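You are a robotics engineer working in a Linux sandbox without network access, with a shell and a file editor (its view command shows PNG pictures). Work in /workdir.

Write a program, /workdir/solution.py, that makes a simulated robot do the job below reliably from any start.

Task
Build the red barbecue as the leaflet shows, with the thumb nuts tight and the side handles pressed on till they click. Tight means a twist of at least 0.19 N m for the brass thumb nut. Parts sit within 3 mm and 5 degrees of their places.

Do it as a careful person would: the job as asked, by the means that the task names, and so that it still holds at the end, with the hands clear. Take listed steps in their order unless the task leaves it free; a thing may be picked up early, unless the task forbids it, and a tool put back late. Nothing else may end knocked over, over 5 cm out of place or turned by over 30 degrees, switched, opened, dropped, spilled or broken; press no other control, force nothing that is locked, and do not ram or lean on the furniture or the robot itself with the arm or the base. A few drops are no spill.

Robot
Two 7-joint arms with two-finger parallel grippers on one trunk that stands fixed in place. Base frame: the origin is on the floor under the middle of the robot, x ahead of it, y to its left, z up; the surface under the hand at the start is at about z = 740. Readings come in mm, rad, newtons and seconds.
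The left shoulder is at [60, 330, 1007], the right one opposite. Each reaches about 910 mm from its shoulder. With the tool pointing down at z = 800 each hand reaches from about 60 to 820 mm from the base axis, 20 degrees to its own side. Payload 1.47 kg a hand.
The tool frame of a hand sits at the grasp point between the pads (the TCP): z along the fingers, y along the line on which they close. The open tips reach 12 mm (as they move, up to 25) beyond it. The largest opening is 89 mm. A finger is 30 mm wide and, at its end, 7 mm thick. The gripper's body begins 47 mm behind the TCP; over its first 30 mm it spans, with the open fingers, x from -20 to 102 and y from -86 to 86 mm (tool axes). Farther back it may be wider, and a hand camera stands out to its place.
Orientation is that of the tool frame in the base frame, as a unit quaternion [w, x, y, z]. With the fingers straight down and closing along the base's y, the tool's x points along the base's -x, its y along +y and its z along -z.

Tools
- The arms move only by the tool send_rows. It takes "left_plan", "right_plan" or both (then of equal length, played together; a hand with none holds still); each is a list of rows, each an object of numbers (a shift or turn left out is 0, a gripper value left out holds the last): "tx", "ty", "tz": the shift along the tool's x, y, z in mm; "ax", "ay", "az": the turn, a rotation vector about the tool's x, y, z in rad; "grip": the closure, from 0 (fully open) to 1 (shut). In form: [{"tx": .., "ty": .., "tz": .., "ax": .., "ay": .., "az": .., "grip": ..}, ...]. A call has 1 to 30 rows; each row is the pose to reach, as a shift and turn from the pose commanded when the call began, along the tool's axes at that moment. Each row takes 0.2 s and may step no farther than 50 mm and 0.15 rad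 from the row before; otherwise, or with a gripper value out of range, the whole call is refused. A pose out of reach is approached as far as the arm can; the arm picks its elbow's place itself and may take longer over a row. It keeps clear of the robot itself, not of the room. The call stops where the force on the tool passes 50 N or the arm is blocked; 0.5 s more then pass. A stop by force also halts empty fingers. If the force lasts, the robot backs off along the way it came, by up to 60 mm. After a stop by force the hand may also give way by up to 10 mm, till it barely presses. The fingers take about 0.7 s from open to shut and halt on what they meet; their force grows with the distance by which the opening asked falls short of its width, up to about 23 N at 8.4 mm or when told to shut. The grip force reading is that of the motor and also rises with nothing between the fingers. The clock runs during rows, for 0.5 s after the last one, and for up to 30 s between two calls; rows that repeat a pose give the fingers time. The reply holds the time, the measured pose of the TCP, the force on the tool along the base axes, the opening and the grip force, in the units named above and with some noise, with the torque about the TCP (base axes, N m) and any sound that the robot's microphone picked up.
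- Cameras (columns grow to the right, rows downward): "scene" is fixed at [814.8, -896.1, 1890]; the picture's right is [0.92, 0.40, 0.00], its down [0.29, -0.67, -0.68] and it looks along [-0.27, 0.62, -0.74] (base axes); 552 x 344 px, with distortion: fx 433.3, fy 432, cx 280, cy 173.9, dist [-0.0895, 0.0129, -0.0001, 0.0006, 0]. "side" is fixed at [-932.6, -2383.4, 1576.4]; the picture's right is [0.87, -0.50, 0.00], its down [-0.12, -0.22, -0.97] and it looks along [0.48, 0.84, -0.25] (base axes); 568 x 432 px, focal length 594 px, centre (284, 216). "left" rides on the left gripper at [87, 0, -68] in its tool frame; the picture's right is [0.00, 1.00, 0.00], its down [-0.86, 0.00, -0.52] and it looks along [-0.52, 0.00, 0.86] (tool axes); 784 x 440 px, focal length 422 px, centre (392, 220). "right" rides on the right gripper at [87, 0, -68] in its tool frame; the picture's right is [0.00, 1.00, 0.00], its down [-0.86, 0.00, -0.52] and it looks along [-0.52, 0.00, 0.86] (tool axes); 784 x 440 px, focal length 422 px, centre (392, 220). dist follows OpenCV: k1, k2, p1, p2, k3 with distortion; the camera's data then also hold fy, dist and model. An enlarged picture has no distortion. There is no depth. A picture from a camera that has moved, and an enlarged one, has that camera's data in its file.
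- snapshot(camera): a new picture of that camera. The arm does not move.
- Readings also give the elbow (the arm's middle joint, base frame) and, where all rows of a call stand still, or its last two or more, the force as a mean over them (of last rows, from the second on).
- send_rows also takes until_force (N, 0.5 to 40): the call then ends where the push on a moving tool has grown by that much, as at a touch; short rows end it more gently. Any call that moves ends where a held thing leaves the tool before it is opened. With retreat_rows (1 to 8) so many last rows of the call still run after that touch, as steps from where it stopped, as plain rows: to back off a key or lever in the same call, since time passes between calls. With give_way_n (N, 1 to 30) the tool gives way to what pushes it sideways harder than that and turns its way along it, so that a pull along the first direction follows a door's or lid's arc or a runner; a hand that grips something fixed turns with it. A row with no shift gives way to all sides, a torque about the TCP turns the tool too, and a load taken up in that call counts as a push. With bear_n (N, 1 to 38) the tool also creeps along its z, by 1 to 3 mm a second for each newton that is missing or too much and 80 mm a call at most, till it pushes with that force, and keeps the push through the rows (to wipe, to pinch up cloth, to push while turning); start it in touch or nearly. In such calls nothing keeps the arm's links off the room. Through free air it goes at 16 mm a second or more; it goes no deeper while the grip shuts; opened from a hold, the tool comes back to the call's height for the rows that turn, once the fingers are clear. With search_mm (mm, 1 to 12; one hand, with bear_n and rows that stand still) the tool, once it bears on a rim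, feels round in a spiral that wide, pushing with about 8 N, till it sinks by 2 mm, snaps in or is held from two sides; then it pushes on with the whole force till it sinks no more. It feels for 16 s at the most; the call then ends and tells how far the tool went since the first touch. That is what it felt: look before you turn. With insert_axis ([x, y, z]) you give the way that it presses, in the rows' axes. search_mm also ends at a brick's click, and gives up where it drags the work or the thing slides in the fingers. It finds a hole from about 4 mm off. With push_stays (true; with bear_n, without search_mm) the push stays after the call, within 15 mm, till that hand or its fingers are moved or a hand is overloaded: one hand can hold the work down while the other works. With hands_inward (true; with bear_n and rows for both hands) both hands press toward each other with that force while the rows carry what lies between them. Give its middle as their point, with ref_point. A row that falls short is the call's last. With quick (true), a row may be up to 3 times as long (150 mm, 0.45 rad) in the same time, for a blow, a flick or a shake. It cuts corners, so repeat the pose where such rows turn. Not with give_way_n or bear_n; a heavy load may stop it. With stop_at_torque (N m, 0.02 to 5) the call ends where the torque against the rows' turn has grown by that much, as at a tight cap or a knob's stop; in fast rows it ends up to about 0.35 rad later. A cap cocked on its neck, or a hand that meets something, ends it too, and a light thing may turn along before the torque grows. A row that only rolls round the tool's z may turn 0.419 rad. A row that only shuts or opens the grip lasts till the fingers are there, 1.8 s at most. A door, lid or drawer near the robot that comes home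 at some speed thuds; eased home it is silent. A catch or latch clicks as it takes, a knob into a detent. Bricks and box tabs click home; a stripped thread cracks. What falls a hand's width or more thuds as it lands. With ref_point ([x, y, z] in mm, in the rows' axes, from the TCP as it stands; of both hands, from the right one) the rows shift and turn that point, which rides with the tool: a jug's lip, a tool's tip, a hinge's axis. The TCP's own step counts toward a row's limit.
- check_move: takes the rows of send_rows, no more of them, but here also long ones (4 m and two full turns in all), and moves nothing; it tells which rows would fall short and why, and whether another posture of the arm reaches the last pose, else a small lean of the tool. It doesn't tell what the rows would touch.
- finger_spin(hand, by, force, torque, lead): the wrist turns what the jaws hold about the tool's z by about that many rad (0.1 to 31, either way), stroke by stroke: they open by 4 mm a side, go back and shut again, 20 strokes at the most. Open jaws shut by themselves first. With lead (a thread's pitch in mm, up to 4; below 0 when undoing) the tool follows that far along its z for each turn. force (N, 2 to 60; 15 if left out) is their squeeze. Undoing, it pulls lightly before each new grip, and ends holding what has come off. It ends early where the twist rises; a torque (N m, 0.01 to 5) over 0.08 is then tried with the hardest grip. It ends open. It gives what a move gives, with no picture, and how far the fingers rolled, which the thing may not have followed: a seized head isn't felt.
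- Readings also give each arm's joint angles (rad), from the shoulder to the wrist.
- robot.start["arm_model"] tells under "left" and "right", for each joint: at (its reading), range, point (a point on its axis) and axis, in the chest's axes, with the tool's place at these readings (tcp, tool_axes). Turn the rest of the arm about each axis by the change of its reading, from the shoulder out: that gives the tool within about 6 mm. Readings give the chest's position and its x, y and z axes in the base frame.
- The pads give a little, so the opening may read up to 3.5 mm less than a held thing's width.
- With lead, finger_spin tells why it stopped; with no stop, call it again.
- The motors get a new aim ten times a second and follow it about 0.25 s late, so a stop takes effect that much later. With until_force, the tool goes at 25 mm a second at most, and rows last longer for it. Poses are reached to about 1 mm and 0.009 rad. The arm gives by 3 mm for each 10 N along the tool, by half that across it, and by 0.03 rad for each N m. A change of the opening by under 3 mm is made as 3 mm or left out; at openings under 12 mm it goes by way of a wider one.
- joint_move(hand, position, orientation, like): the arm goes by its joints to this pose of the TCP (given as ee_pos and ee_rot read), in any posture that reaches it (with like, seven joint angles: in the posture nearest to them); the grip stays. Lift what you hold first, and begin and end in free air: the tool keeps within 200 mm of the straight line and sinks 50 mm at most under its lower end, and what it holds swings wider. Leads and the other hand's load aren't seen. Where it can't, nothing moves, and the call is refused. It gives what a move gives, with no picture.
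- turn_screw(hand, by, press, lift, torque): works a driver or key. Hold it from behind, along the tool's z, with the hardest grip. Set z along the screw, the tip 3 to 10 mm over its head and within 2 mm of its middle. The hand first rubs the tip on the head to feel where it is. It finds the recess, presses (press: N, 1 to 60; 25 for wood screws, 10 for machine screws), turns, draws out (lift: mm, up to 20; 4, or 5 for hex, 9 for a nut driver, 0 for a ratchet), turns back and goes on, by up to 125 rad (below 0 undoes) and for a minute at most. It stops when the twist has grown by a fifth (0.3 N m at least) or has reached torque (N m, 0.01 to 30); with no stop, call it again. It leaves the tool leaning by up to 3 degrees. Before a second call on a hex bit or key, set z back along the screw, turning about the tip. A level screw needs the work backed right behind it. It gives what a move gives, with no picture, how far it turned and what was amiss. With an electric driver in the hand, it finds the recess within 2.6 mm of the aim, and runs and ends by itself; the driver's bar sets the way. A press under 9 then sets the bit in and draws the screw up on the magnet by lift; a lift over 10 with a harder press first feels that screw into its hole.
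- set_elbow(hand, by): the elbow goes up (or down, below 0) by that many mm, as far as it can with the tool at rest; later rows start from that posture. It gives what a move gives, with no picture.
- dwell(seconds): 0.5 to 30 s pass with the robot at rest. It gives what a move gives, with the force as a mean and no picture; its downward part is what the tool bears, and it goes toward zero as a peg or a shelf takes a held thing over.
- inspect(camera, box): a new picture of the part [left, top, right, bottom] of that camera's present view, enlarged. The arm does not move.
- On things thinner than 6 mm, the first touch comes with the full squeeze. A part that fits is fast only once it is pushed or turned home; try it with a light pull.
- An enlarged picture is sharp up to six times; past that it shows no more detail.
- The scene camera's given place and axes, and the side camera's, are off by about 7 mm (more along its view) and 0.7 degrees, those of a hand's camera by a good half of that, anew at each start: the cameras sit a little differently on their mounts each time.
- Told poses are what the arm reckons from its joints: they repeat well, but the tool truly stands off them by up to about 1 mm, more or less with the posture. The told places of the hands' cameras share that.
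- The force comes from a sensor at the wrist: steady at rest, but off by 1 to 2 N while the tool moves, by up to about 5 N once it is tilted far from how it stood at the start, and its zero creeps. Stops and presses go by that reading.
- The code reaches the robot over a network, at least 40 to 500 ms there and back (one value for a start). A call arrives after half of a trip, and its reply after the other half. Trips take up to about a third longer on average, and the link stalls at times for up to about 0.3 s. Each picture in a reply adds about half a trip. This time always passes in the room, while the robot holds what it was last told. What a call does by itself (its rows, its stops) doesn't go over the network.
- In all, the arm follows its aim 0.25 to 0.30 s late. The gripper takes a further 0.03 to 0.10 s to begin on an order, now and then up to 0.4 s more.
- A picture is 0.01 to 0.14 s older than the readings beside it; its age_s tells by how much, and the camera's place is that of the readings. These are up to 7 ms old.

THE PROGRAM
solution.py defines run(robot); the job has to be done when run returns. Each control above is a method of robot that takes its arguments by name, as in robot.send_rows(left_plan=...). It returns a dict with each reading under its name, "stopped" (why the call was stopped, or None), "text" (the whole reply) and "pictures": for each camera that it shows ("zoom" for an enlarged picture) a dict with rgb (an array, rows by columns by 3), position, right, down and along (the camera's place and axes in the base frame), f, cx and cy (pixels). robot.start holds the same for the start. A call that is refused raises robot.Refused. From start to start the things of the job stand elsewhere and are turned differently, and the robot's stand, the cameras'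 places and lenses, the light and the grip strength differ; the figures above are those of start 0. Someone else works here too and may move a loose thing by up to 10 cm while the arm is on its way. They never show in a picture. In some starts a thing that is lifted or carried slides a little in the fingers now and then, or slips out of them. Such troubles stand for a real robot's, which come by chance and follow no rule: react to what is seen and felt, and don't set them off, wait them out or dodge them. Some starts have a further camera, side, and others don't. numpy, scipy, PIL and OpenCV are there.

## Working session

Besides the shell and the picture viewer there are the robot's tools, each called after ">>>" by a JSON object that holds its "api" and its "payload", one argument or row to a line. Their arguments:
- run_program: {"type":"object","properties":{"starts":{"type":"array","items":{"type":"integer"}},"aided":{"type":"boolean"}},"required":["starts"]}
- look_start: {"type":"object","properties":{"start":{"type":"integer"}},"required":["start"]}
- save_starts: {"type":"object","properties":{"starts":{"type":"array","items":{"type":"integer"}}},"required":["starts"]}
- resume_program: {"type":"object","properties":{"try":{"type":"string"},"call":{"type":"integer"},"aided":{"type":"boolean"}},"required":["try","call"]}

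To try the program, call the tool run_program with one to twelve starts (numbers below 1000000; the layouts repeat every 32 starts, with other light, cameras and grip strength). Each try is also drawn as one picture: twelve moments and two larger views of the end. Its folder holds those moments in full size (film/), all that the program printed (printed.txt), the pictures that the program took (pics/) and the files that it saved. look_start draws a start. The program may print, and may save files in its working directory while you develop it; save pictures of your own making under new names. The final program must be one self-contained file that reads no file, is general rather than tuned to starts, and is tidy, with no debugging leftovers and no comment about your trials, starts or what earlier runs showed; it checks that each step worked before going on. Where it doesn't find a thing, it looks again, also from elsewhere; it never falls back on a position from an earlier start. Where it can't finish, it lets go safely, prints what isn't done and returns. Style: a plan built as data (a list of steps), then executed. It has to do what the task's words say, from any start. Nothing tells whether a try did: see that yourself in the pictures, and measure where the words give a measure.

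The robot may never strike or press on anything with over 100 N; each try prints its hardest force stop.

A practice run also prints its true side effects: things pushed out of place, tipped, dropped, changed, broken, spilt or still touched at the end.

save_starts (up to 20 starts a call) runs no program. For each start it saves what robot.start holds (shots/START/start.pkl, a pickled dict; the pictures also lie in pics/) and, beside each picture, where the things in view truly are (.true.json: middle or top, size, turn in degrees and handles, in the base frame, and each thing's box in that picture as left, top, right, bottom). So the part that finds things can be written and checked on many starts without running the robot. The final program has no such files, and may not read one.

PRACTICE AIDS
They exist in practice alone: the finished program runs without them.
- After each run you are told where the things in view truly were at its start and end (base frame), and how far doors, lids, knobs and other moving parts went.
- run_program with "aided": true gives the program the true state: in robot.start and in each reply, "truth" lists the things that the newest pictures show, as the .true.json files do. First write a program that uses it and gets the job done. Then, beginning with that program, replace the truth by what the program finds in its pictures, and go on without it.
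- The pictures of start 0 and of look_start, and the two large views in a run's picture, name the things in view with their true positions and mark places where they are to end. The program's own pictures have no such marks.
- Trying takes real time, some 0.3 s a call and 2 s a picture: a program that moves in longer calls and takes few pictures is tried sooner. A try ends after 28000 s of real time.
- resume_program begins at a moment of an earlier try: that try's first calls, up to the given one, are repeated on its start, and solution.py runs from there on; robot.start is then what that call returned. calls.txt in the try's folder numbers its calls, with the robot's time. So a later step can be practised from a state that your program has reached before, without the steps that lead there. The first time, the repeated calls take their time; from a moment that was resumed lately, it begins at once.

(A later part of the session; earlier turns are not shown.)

```bash
cd /workdir; cat src/10_geometry.py src/20_vision.py
```

```text
"""Builds the red table barbecue in the order of its leaflet.

Units are mm, rad and N.  A pose is a 4 x 4 matrix.  The hand cameras are calibrated on the
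firebox, parts are found by fitting solid models to the edges in the pictures, and each part is
measured in the hand over its place, set down by feel and measured again.
"""
import collections
import contextlib
import functools
import itertools
from dataclasses import dataclass, field

import cv2
import numpy as np
from numpy.linalg import inv as inverse
from scipy import ndimage
from scipy.optimize import least_squares
from scipy.spatial.distance import cdist
from scipy.spatial.transform import Rotation

TABLE_Z = 740.0
HANDS = ("left", "right")
OTHER = {"left": "right", "right": "left"}
SIDE = {"left": 1.0, "right": -1.0}
UP = np.array([0.0, 0.0, 1.0])


# ---------------------------------------------------------------------------------------------
# Poses
# ---------------------------------------------------------------------------------------------

def pose(position=(0, 0, 0), turn=(0, 0, 0)):
    """The pose with this position and rotation vector."""
    matrix = np.eye(4)
    matrix[:3, :3] = cv2.Rodrigues(np.array(turn, float))[0]
    matrix[:3, 3] = position
    return matrix


def flat(x, y, z=0.0, yaw=0.0):
    """An upright pose."""
    return pose((x, y, z), (0, 0, yaw))


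def carry(matrix, points):
    """Points of a frame, expressed in the frame that its pose is given in."""
    return np.asarray(points, float) @ matrix[:3, :3].T + matrix[:3, 3]


def raised(matrix, height):
    return pose((0, 0, height)) @ matrix


def turn_of(matrix):
    return Rotation.from_matrix(matrix[:3, :3]).as_rotvec()


def yaw_of(matrix):
    return np.arctan2(matrix[1, 0], matrix[0, 0])


def tilt_of(matrix):
    return np.arccos(np.clip(matrix[2, 2], -1, 1))


def apart(a, b):
    """Distance and angle between two poses."""
    step = inverse(a) @ b
    return np.linalg.norm(step[:3, 3]), np.linalg.norm(turn_of(step))


def wrap(angle, period=2 * np.pi):
    return (angle + period / 2) % period - period / 2


def unit(vectors):
    return vectors / np.maximum(np.linalg.norm(vectors, axis=-1, keepdims=True), 1e-9)


# ---------------------------------------------------------------------------------------------
# Solid models
# ---------------------------------------------------------------------------------------------

def ring(radius, z, x=0.0, y=0.0, corners=24):
    angles = (np.arange(corners) + 0.5) * 2 * np.pi / corners
    radius /= np.cos(np.pi / corners / 1.4)
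    return np.c_[x + radius * np.cos(angles), y + radius * np.sin(angles), np.full(corners, z)]


def rod(radius, low, high, x=0.0, y=0.0, top_radius=None):
    """An upright cylinder or cone.  Every solid is convex and given by its two end faces."""
    return np.array([ring(radius, low, x, y), ring(top_radius or radius, high, x, y)])


def prism(axis, outline, low, high):
    """A solid along an axis (0, 1, 2), its outline given in the two other coordinates."""
    return np.array([np.insert(np.array(outline, float), axis, end, axis=1) for end in (low, high)])


def block(x0, x1, y0, y1, z0, z1):
    return prism(2, [(x0, y0), (x1, y0), (x1, y1), (x0, y1)], z0, z1)


def lying_rod(axis, radius, low, high, across, z):
    return prism(axis, ring(radius, 0, across, z)[:, :2], low, high)


def guide(axis, low, high, inner, outer, z0, z1, bevel, drop):
    """A wall whose upper edge is bevelled on the inner side."""
    top = inner + np.sign(outer - inner) * bevel
    return prism(axis, [(inner, z0), (outer, z0), (outer, z1), (top, z1), (inner, z1 - drop)], low, high)


def patch(x0, x1, y0, y1, z):
    return block(x0, x1, y0, y1, z, z)[0]


def mirrored(shapes, axis):
    flip = np.ones(3)
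    flip[axis] = -1
    return list(shapes) + [shape * flip for shape in shapes]


def repeated(shapes, axis, offsets):
    return [shape + offset * np.eye(3)[axis] for offset in offsets for shape in shapes]


class Model:
    """Convex solids, with points along their edges and along the outlines (marks) on their upper faces.

    Details are solids that show but are too small to hide or to hit anything.
    """

    def __init__(self, solids, marks=(), spacing=1.5, details=()):
        self.solids, self.marks, self.details, self.planes, edges = solids, marks, details, [], []
        for a, b in (*solids, *details):
            middle = (a.mean(0) + b.mean(0)) / 2
            a_next, b_next = np.roll(a, -1, 0), np.roll(b, -1, 0)
            normals = unit(np.vstack([np.cross(b_next - a, a_next - b), np.cross(a, a_next).sum(0),
                                      np.cross(b, b_next).sum(0)]))
            anchors = np.vstack([(a + a_next + b + b_next) / 4, a[0], b[0]])
            normals *= np.sign(((anchors - middle) * normals).sum(1))[:, None]
            self.planes.append(np.c_[normals, (normals * anchors).sum(1)])
            sides = normals[:-2]
            edges += [np.c_[a, b, sides, np.roll(sides, 1, 0)],
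                      np.c_[a, a_next, sides, np.tile(normals[-2], (len(a), 1))],
                      np.c_[b, b_next, sides, np.tile(normals[-1], (len(a), 1))]]
        for mark in marks:
            edges.append(np.c_[mark, np.roll(mark, -1, 0), np.tile([0, 0, 1, 0, 0, 0], (len(mark), 1))])
        self.planes = self.planes[:len(solids)]
        self.corners = np.vstack([solid.reshape(-1, 3) for solid in solids])
        self.bounds = np.array([(s.min((0, 1)), s.max((0, 1))) for s in solids])
        self.low, self.high = self.corners.min(0), self.corners.max(0)
        self.middle = (self.low + self.high) / 2
        edges = np.vstack(edges)
        counts = (np.linalg.norm(edges[:, 3:6] - edges[:, :3], axis=1) / spacing + 0.937).astype(int)
        share = np.concatenate([(np.arange(n) + 0.5) / max(n, 1) for n in counts])[:, None]
        edges = np.repeat(edges, counts, axis=0)
        self.points = edges[:, :3] * (1 - share) + edges[:, 3:6] * share
        self.tangents = unit(edges[:, 3:6] - edges[:, :3])
        self.normals = edges[:, 6:].reshape(-1, 2, 3)
        self.sharp = (self.normals[:, 0] * self.normals[:, 1]).sum(1) < 0.9
        probes = np.vstack([self.corners, self.points])
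        self.probes = probes[np.unique((probes / 3).round(), axis=0, return_index=True)[1]]

    def outline(self, eye):
        """Which edge points are creases or silhouettes as seen from this point."""
        facing = np.einsum("nij,nj->ni", self.normals, eye - self.points) > 0
        return np.where(self.sharp, facing.any(1), facing[:, 0] != facing[:, 1])

    def hides(self, points, eye, margin=-0.05):
        """Which points lie behind or in a solid, grown by the margin, as seen from this point."""
        points = np.ascontiguousarray(points.T)
        rays = eye[:, None] - points
        rays[np.abs(rays) < 1e-6] = 1e-6

        def crossed(low, high):
            a, b = ((side.T[..., None] - points[:, None]) / rays[:, None]
                    for side in (low - abs(margin), high + abs(margin)))
            return np.minimum(a, b).max(0).clip(0) <= np.maximum(a, b).min(0)

        hidden = np.zeros(points.shape[1], bool)
        if crossed(self.low[None], self.high[None]).any():
            for planes, near in zip(self.planes, crossed(self.bounds[:, 0], self.bounds[:, 1])):
                if near.any():
                    slope = planes[:, :3] @ rays[:, near]
                    slope[np.abs(slope) < 1e-9] = 1e-9
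                    reach = (planes[:, 3:] + margin - planes[:, :3] @ points[:, near]) / slope
                    hidden[near] |= np.where(slope < 0, reach, 0).max(0).clip(0) < np.where(slope > 0, reach, 1).min(0)
        return hidden

    def distance(self, points, enough):
        """About how far the nearest point is from a solid, if nearer than enough; below 0 inside."""
        points = np.ascontiguousarray(points.T)
        points = points[:, ((points > self.low[:, None] - enough) & (points < self.high[:, None] + enough)).all(0)]
        if points.size:
            near = ((self.bounds[:, 0] < points.max(1) + enough) & (self.bounds[:, 1] > points.min(1) - enough)).all(1)
            for planes in itertools.compress(self.planes, near):
                enough = min(enough, (planes[:, :3] @ points - planes[:, 3:]).max(0).min())
        return enough


@dataclass(eq=False)
class Thing:
    """A model at a pose."""
    model: Model
    pose: np.ndarray

    def at(self, new_pose):
        return Thing(self.model, new_pose)

    def middle(self):
        return carry(self.pose, self.model.middle)

    def radius(self):
        return np.linalg.norm(self.model.high - self.model.low) / 2

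    def probes(self):
        return carry(self.pose, self.model.probes)

    def distance(self, points, enough):
        """How near these points come, if nearer than enough."""
        return self.model.distance(carry(inverse(self.pose), points), enough)


def joined(first, *others):
    """The things as one, with the pose of the first."""
    def shapes(name):
        return [carry(inverse(first.pose) @ thing.pose, shape)
                for thing in (first, *others) for shape in getattr(thing.model, name)]

    return Thing(Model(shapes("solids"), shapes("marks"), 2.0, shapes("details")), first.pose)


def clearance(thing, others, enough):
    """The smallest gap between the thing and the others, if smaller than enough."""
    probes = thing.probes()
    for other in others:
        if np.linalg.norm(thing.middle() - other.middle()) < thing.radius() + other.radius() + enough:
            enough = min(other.distance(probes, enough), thing.distance(other.probes(), enough))
    return enough


# ---------------------------------------------------------------------------------------------
# Fitting models to pictures
# ---------------------------------------------------------------------------------------------

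class Sight:
    """What a hand camera sees from a pose in the base frame."""

    def __init__(self, camera, grippers=()):
        self.camera, self.grippers = camera, list(grippers)
        self.size, self.focal, self.centre = np.array([784, 440]), 422.0, np.array([391.5, 219.5])

    def pixels(self, points):
        local = carry(inverse(self.camera), points)
        return local[..., :2] / np.maximum(local[..., 2:], 1.0) * self.focal + self.centre

    def scale(self, points):
        """Pixels to the mm at the distance of these points."""
        return self.focal / max(np.median(carry(inverse(self.camera), points)[..., 2]), 30.0)

    def scale_at(self, level):
        """The same in the middle of the picture, for a surface at this level."""
        return self.focal * max(-self.camera[2, 2], 0.4) / max(self.camera[2, 3] - level, 100.0)

    def shows(self, points, blockers):
        pixels = self.pixels(points)
        shown = (pixels > 2).all(1) & (pixels < self.size - 3).all(1)
        for blocker, margin in [(gripper, 2.0) for gripper in self.grippers] + [(thing, -0.3) for thing in blockers]:
            if not shown.any():
                break
            back = inverse(blocker.pose)
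            shown[shown] = ~blocker.model.hides(carry(back, points[shown]), carry(back, self.camera[:3, 3]), margin)
        return shown

    def motion(self, points, tangents, frame):
        """Each edge point's pixel, its edge's normal, and how it moves along that with the frame."""
        pixels, local = self.pixels(points), carry(inverse(self.camera), points)
        across = unit(self.pixels(points + 0.1 * tangents) - pixels)[:, ::-1] * (-1, 1)
        push = np.c_[across, -(across * local[:, :2]).sum(1) / local[:, 2]] * self.focal / local[:, 2:]
        push = push @ (frame[:3, :3].T @ self.camera[:3, :3]).T
        return pixels, across, np.c_[push, np.cross(carry(inverse(frame), points), push)]


class View(Sight):
    """A picture of a hand camera."""

    def __init__(self, picture, hand, mount, grippers):
        axes = np.array([picture[name] for name in ("right", "down", "along")]).T
        self.told = pose(picture["position"], Rotation.from_matrix(axes).as_rotvec())
        super().__init__(self.told @ mount, grippers)
        self.rgb, self.hand, self.mount, self.images = picture["rgb"], hand, mount, {}
        self.before = None      # an earlier view from the same place; what that shows too is background
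        self.size = np.array(self.rgb.shape[1::-1])
        self.focal, self.centre = picture["f"], np.array([picture["cx"], picture["cy"]]) - 0.5

    def colours(self, blur):
        """The logarithm of the colours, blurred by about so many pixels."""
        return log_colours(self, 0.6 * 2 ** max(0, round(np.log2(blur / 0.6))))

    def grain(self):
        """The step between neighbouring pixels that is no more than noise."""
        image = self.colours(0.6)[::4]
        return 0.012 + 1.5 * np.median(np.linalg.norm(image[:, 1:] - image[:, :-1], axis=2))


@functools.lru_cache(12)
def log_colours(view, blur):
    return np.log(cv2.GaussianBlur(view.rgb.astype(np.float32), (0, 0), blur) + 20)


def edge_directions(image, blur, grain):
    """The direction of the edges at each pixel, as a vector of twice its angle."""
    right, down = (np.atleast_3d(cv2.Sobel(image, -1, *order, scale=blur / 8)) for order in ((1, 0), (0, 1)))
    across, along, both = (right * right).sum(2), (down * down).sum(2), (right * down).sum(2)
    directions = np.dstack([along - across, -2 * both]) / (across + along + (1.5 * grain) ** 2)[..., None]
    return cv2.GaussianBlur(directions.astype(np.float32), (0, 0), blur / 2)


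def sample(image, pixels, border=cv2.BORDER_REPLICATE):
    pixels = pixels.clip(-9, 9999).astype(np.float32)
    return cv2.remap(image, pixels[..., 0], pixels[..., 1], cv2.INTER_LINEAR, borderMode=border)


def visible_edges(thing, view, blockers, most=900):
    """Points and tangents, in the base frame, of the thing's edges that the view shows."""
    model = thing.model
    eye = carry(inverse(thing.pose), view.camera[:3, 3])
    foreshortening = np.linalg.norm(np.cross(model.tangents, unit(eye - model.points)), axis=1)
    chosen = np.flatnonzero(model.outline(eye) & (np.arange(len(model.points)) * 0.618 % 1 < 1.1 * foreshortening))
    chosen = chosen[view.shows(carry(thing.pose, model.points[chosen]), [])]
    chosen = chosen[::len(chosen) // (2 * most) + 1]
    chosen = chosen[view.shows(carry(thing.pose, model.points[chosen]), blockers)]
    chosen = chosen[~model.hides(model.points[chosen], eye)]
    return carry(thing.pose, model.points[chosen]), model.tangents[chosen] @ thing.pose[:3, :3].T


class Edges:
    """What a picture shows across a model's edges, and how these would move with the model."""

    def __init__(self, view, points, tangents, reach, frame):
        scale = view.scale(points)
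        self.reach, self.blur = max(reach * scale, 0.9), max(0.25 * scale, 0.5)
        pixels, self.across, self.jacobian = view.motion(points, tangents, frame)
        along = self.across[:, ::-1] * (1, -1)
        step = max(0.5, self.reach / 8)
        offsets = np.arange(-2 * self.reach - 3 * step, 2 * self.reach + 3.1 * step, step)
        lines = [self.across[:, None] * offsets[:, None] + along[:, None] * max(1.5, 0.4 * scale) * side
                 for side in (-1, 0, 1)]

        def steps_in(picture, pixels):
            image = picture.colours(max(step, 0.12 * scale))
            profile = sum(sample(image, pixels[:, None] + line) for line in lines) / 3
            return profile[:, 2:] - profile[:, :-2]

        steps = steps_in(view, pixels)
        rise = np.linalg.norm(steps, axis=2)
        if view.before:
            same = view.before.pixels(carry(view.told @ view.mount @ inverse(view.camera), points))
            rise = np.minimum(rise, np.linalg.norm(steps - steps_in(view.before, same), axis=2))
        before, middle, after = rise[:, :-2], rise[:, 1:-1], rise[:, 2:]
        peak = (middle > before) & (middle >= after)
        bend = np.abs(2 * middle - before - after) + 1e-6
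        self.offsets = offsets[2:-2] + step * peak * 0.5 * (after - before) / bend
        faint = view.grain + 0.25 * middle.max(1, keepdims=True)
        self.strength = peak * middle ** 3 / (middle ** 3 + faint ** 3)

    def pull(self, shift):
        """Where each point is drawn to, and how surely, once the model has shifted so."""
        weights = self.strength * np.exp(-0.5 * ((self.offsets - (self.jacobian @ shift)[:, None]) / self.reach) ** 2)
        total = weights.sum(1)
        return (weights * self.offsets).sum(1) / (total + 1e-9), total / (total + 0.3) / (8 * self.blur ** 2)

    def match(self, shift):
        misses = (self.offsets - (self.jacobian @ shift)[:, None]) / (1.8 * self.blur)
        return (self.strength * np.exp(-0.5 * misses ** 2)).max(1)


@dataclass
class Fit:
    pose: np.ndarray
    match: float = 0.0      # the share of the edges that the pictures show where they should
    weakest: float = 0.0    # that of the edges that fix it along its length or across it, whichever is less
    information: np.ndarray = None
    count: int = 0          # of the edge points in sight

    def merit(self):
        return 0.7 * self.match + 0.3 * self.weakest

    def convinces(self):
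        return self.match > 0.38 and self.weakest > 0.25


def fit(thing, views, blockers, spread, reaches, frame=None):
    """Moves the thing until its edges lie on those of the pictures.

    spread tells how far it is likely to shift and turn along the axes of the frame, reaches how
    many mm from its edges the pictures are searched in each round.
    """
    frame = thing.pose if frame is None else frame
    prior = np.diag(np.maximum(spread, 1e-6) ** -2.0)
    local, total, result = inverse(frame) @ thing.pose, np.zeros(6), Fit(thing.pose)
    for reach in reaches:
        seen = [(view, *visible_edges(thing.at(result.pose), view, blockers)) for view in views]
        views = [view for view, points, _ in seen if len(points)]
        edges = [Edges(view, points, tangents, reach, frame @ pose(total[:3]))
                 for view, points, tangents in seen if len(points) > 5]
        if not edges:
            return Fit(thing.pose)
        shift = np.zeros(6)
        for _ in range(6):
            information, drawn = np.zeros((6, 6)), -prior @ total
            for edge in edges:
                target, weight = edge.pull(shift)
                information += edge.jacobian.T @ (edge.jacobian * weight[:, None])
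                drawn += edge.jacobian.T @ (weight * target)
            shift = np.linalg.solve(information + prior, drawn)
        total += shift
        matches = np.concatenate([edge.match(shift) for edge in edges])
        shares = (unit(np.vstack([edge.jacobian[:, :3] for edge in edges])) @ local[:3, :2]) ** 2
        result = Fit(frame @ pose(total[:3], total[3:]) @ local, matches.mean(),
                     ((matches @ shares + 2 * matches.mean()) / (shares.sum(0) + 2)).min(), information, len(matches))
    return result


def grid(*axes):
    """All points of a grid, given (half range, step) or 0 for each axis."""
    ticks = [np.arange(-round(axis[0] / axis[1]), round(axis[0] / axis[1]) + 1) * axis[1] if axis else [0.0]
             for axis in axes]
    return np.stack(np.meshgrid(*ticks, indexing="ij"), axis=-1)


def agreement(view, directions, points, tangents, turns, places):
    """For each of many poses of some edge points, how well each of them runs along the picture's edges."""
    ends, scores = np.stack([points, points + 0.5 * tangents])[:, None], []
    for first in range(0, len(places), 500):
        pixels = view.pixels(ends @ turns[first:first + 500].transpose(0, 2, 1) + places[first:first + 500, None])
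        right, down = unit(pixels[1] - pixels[0]).transpose(2, 0, 1)
        found = sample(directions, pixels[0], cv2.BORDER_CONSTANT)
        scores.append(np.float32(found[..., 0] * (right ** 2 - down ** 2) + found[..., 1] * 2 * right * down))
    return np.vstack(scores)


def scan(thing, views, blockers, shifts, step, frame=None, count=3):
    """The poses on a grid of shifts, step mm apart, where the thing's edges agree best with the pictures."""
    frame = thing.pose if frame is None else frame
    moves = shifts.reshape(-1, 6)
    turns = frame[:3, :3] @ Rotation.from_rotvec(moves[:, 3:]).as_matrix()
    scores = np.zeros(len(moves))
    for view in views:
        points, tangents = visible_edges(thing, view, blockers)
        if len(points) > 5:
            blur, some = max(step * view.scale(points) * 0.7, 1.2), slice(None, None, len(points) // 250 + 1)
            scores += len(points) * agreement(
                view, edge_directions(view.colours(blur / 2), blur, view.grain), carry(inverse(frame), points[some]),
                tangents[some] @ frame[:3, :3], turns, carry(frame, moves[:, :3])).mean(1)
    scores = scores.reshape(shifts.shape[:-1])
    peaks = np.flatnonzero(scores == ndimage.maximum_filter(scores, 3))
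    best = peaks[np.argsort(-scores.flat[peaks])[:count]]
    return [frame @ pose(moves[index, :3], moves[index, 3:]) @ inverse(frame) @ thing.pose for index in best]


def best_fit(thing, poses, views, blockers, spread, reaches, frame=None):
    fits = [fit(thing.at(start), views, blockers, spread, reaches, frame) for start in poses]
    return max(fits, key=Fit.merit, default=Fit(thing.pose))


# How far a thing is likely to be off along and about the axes of a frame, and how far at the most.
LYING = (3, 3, 0.7, 0.003, 0.003, 0.03), (16, 16, 0, 0, 0, 0.1)
IN_HAND = (2, 1, 2, 0.006, 0.05, 0.01), (20, 0, 12, 0, 0.25, 0)
SETTLED = (0.5, 0.5, 0.7, 0.003, 0.03, 0.003), (4, 0, 8, 0, 0.15, 0)
SEATED = (0.4, 0.4, 0.3, 0.002, 0.002, 0.003), (2, 2, 8, 0.1, 0.1, 0)
PASSED = (2, 2, 2, 0.05, 0.03, 0.03), (6, 6, 6, 0.1, 0.1, 0)
STANDING = (1.5, 1.5, 0, 0, 0, 0.005), (10, 10, 0, 0, 0, 0.03)


def locate(thing, views, blockers, spread, bounds, frame):
    """The fit of a thing that is likely off by no more than the spread, but may be anywhere within the bounds."""
    def credit(seen):
        off = twist_of(inverse(frame) @ seen.pose @ inverse(thing.pose) @ frame)
        return seen.merit() - 0.04 * ((off / np.maximum(bounds, 4 * np.array(spread) + 1e-3)) ** 2).sum()

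    near = fit(thing, views, blockers, spread, (1.5, 0.8, 0.4), frame)
    if min(near.match, near.weakest + 0.1) > 0.62:
        return near
    shifts = grid(*zip(bounds, np.repeat([2.0, 2.5 / thing.radius()], 3)))
    wide = np.maximum(spread, np.divide(bounds, 2))
    far = max((fit(thing.at(start), views, blockers, wide, (2, 1.2, 0.8, 0.4), frame)
               for start in scan(thing, views, blockers, shifts, 2.0, frame, count=4)), key=credit)
    return far if credit(far) > credit(near) + 0.035 else near


ARM_ERROR = np.array([0.4, 0.4, 0.4, 0.001, 0.001, 0.001])
MOUNT_ERROR = np.array([4.0, 4.0, 6.0, 0.008, 0.008, 0.008])


def twist_of(matrix):
    return np.r_[matrix[:3, 3], turn_of(matrix)]


def calibrate(firebox, views, mounts, rough):
    """Finds the firebox's pose and the cameras' mounts that agree best with the views; tells how many agree."""
    sightings = []
    for view in views:
        if len(visible_edges(firebox, view, [])[0]) < 300:
            continue
        if rough:
            poses = scan(firebox, [view], [], grid((20, 2.5), (20, 2.5), (15, 5), 0, 0, 0), 2.5, view.camera)
            seen = best_fit(firebox, poses, [view], [], 2 * MOUNT_ERROR, (3, 1.5, 1), view.camera)
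        else:
            seen = fit(firebox, [view], [], 3 * ARM_ERROR, (1.5, 0.7), view.camera)
        if seen.match > 0.4:
            doubt = np.linalg.inv(seen.information + 1e-6 * np.eye(6)) + np.diag(ARM_ERROR ** 2)
            sightings.append((view, inverse(view.camera) @ seen.pose, np.linalg.cholesky(np.linalg.inv(doubt)).T))

    def unpack(values):
        return (firebox.pose @ pose(values[:3], values[3:6]),
                {hand: pose(part[:3], part[3:]) for hand, part in zip(HANDS, values[6:].reshape(2, 6))})

    def errors(values):
        place, tried = unpack(values)
        standing = [(place[2, 3] - TABLE_Z) / 0.2, place[2, 0] / 3e-4, place[2, 1] / 3e-4]
        return np.concatenate([standing, values[6:] / np.tile(MOUNT_ERROR, 2)] + [
            root @ twist_of(inverse(view.told @ tried[view.hand]) @ place @ inverse(seen))
            for view, seen, root in sightings])

    start = np.r_[np.zeros(6), twist_of(mounts["left"]), twist_of(mounts["right"])]
    solution = least_squares(errors, start, loss="soft_l1", f_scale=2.0, x_scale=np.tile(MOUNT_ERROR, 3))
    firebox.pose, found = unpack(solution.x)
    mounts.update(found)
    for view in views:
        view.camera = view.told @ mounts[view.hand]
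    return {hand: sum(view.hand == hand for view, _, _ in sightings) for hand in HANDS}
```

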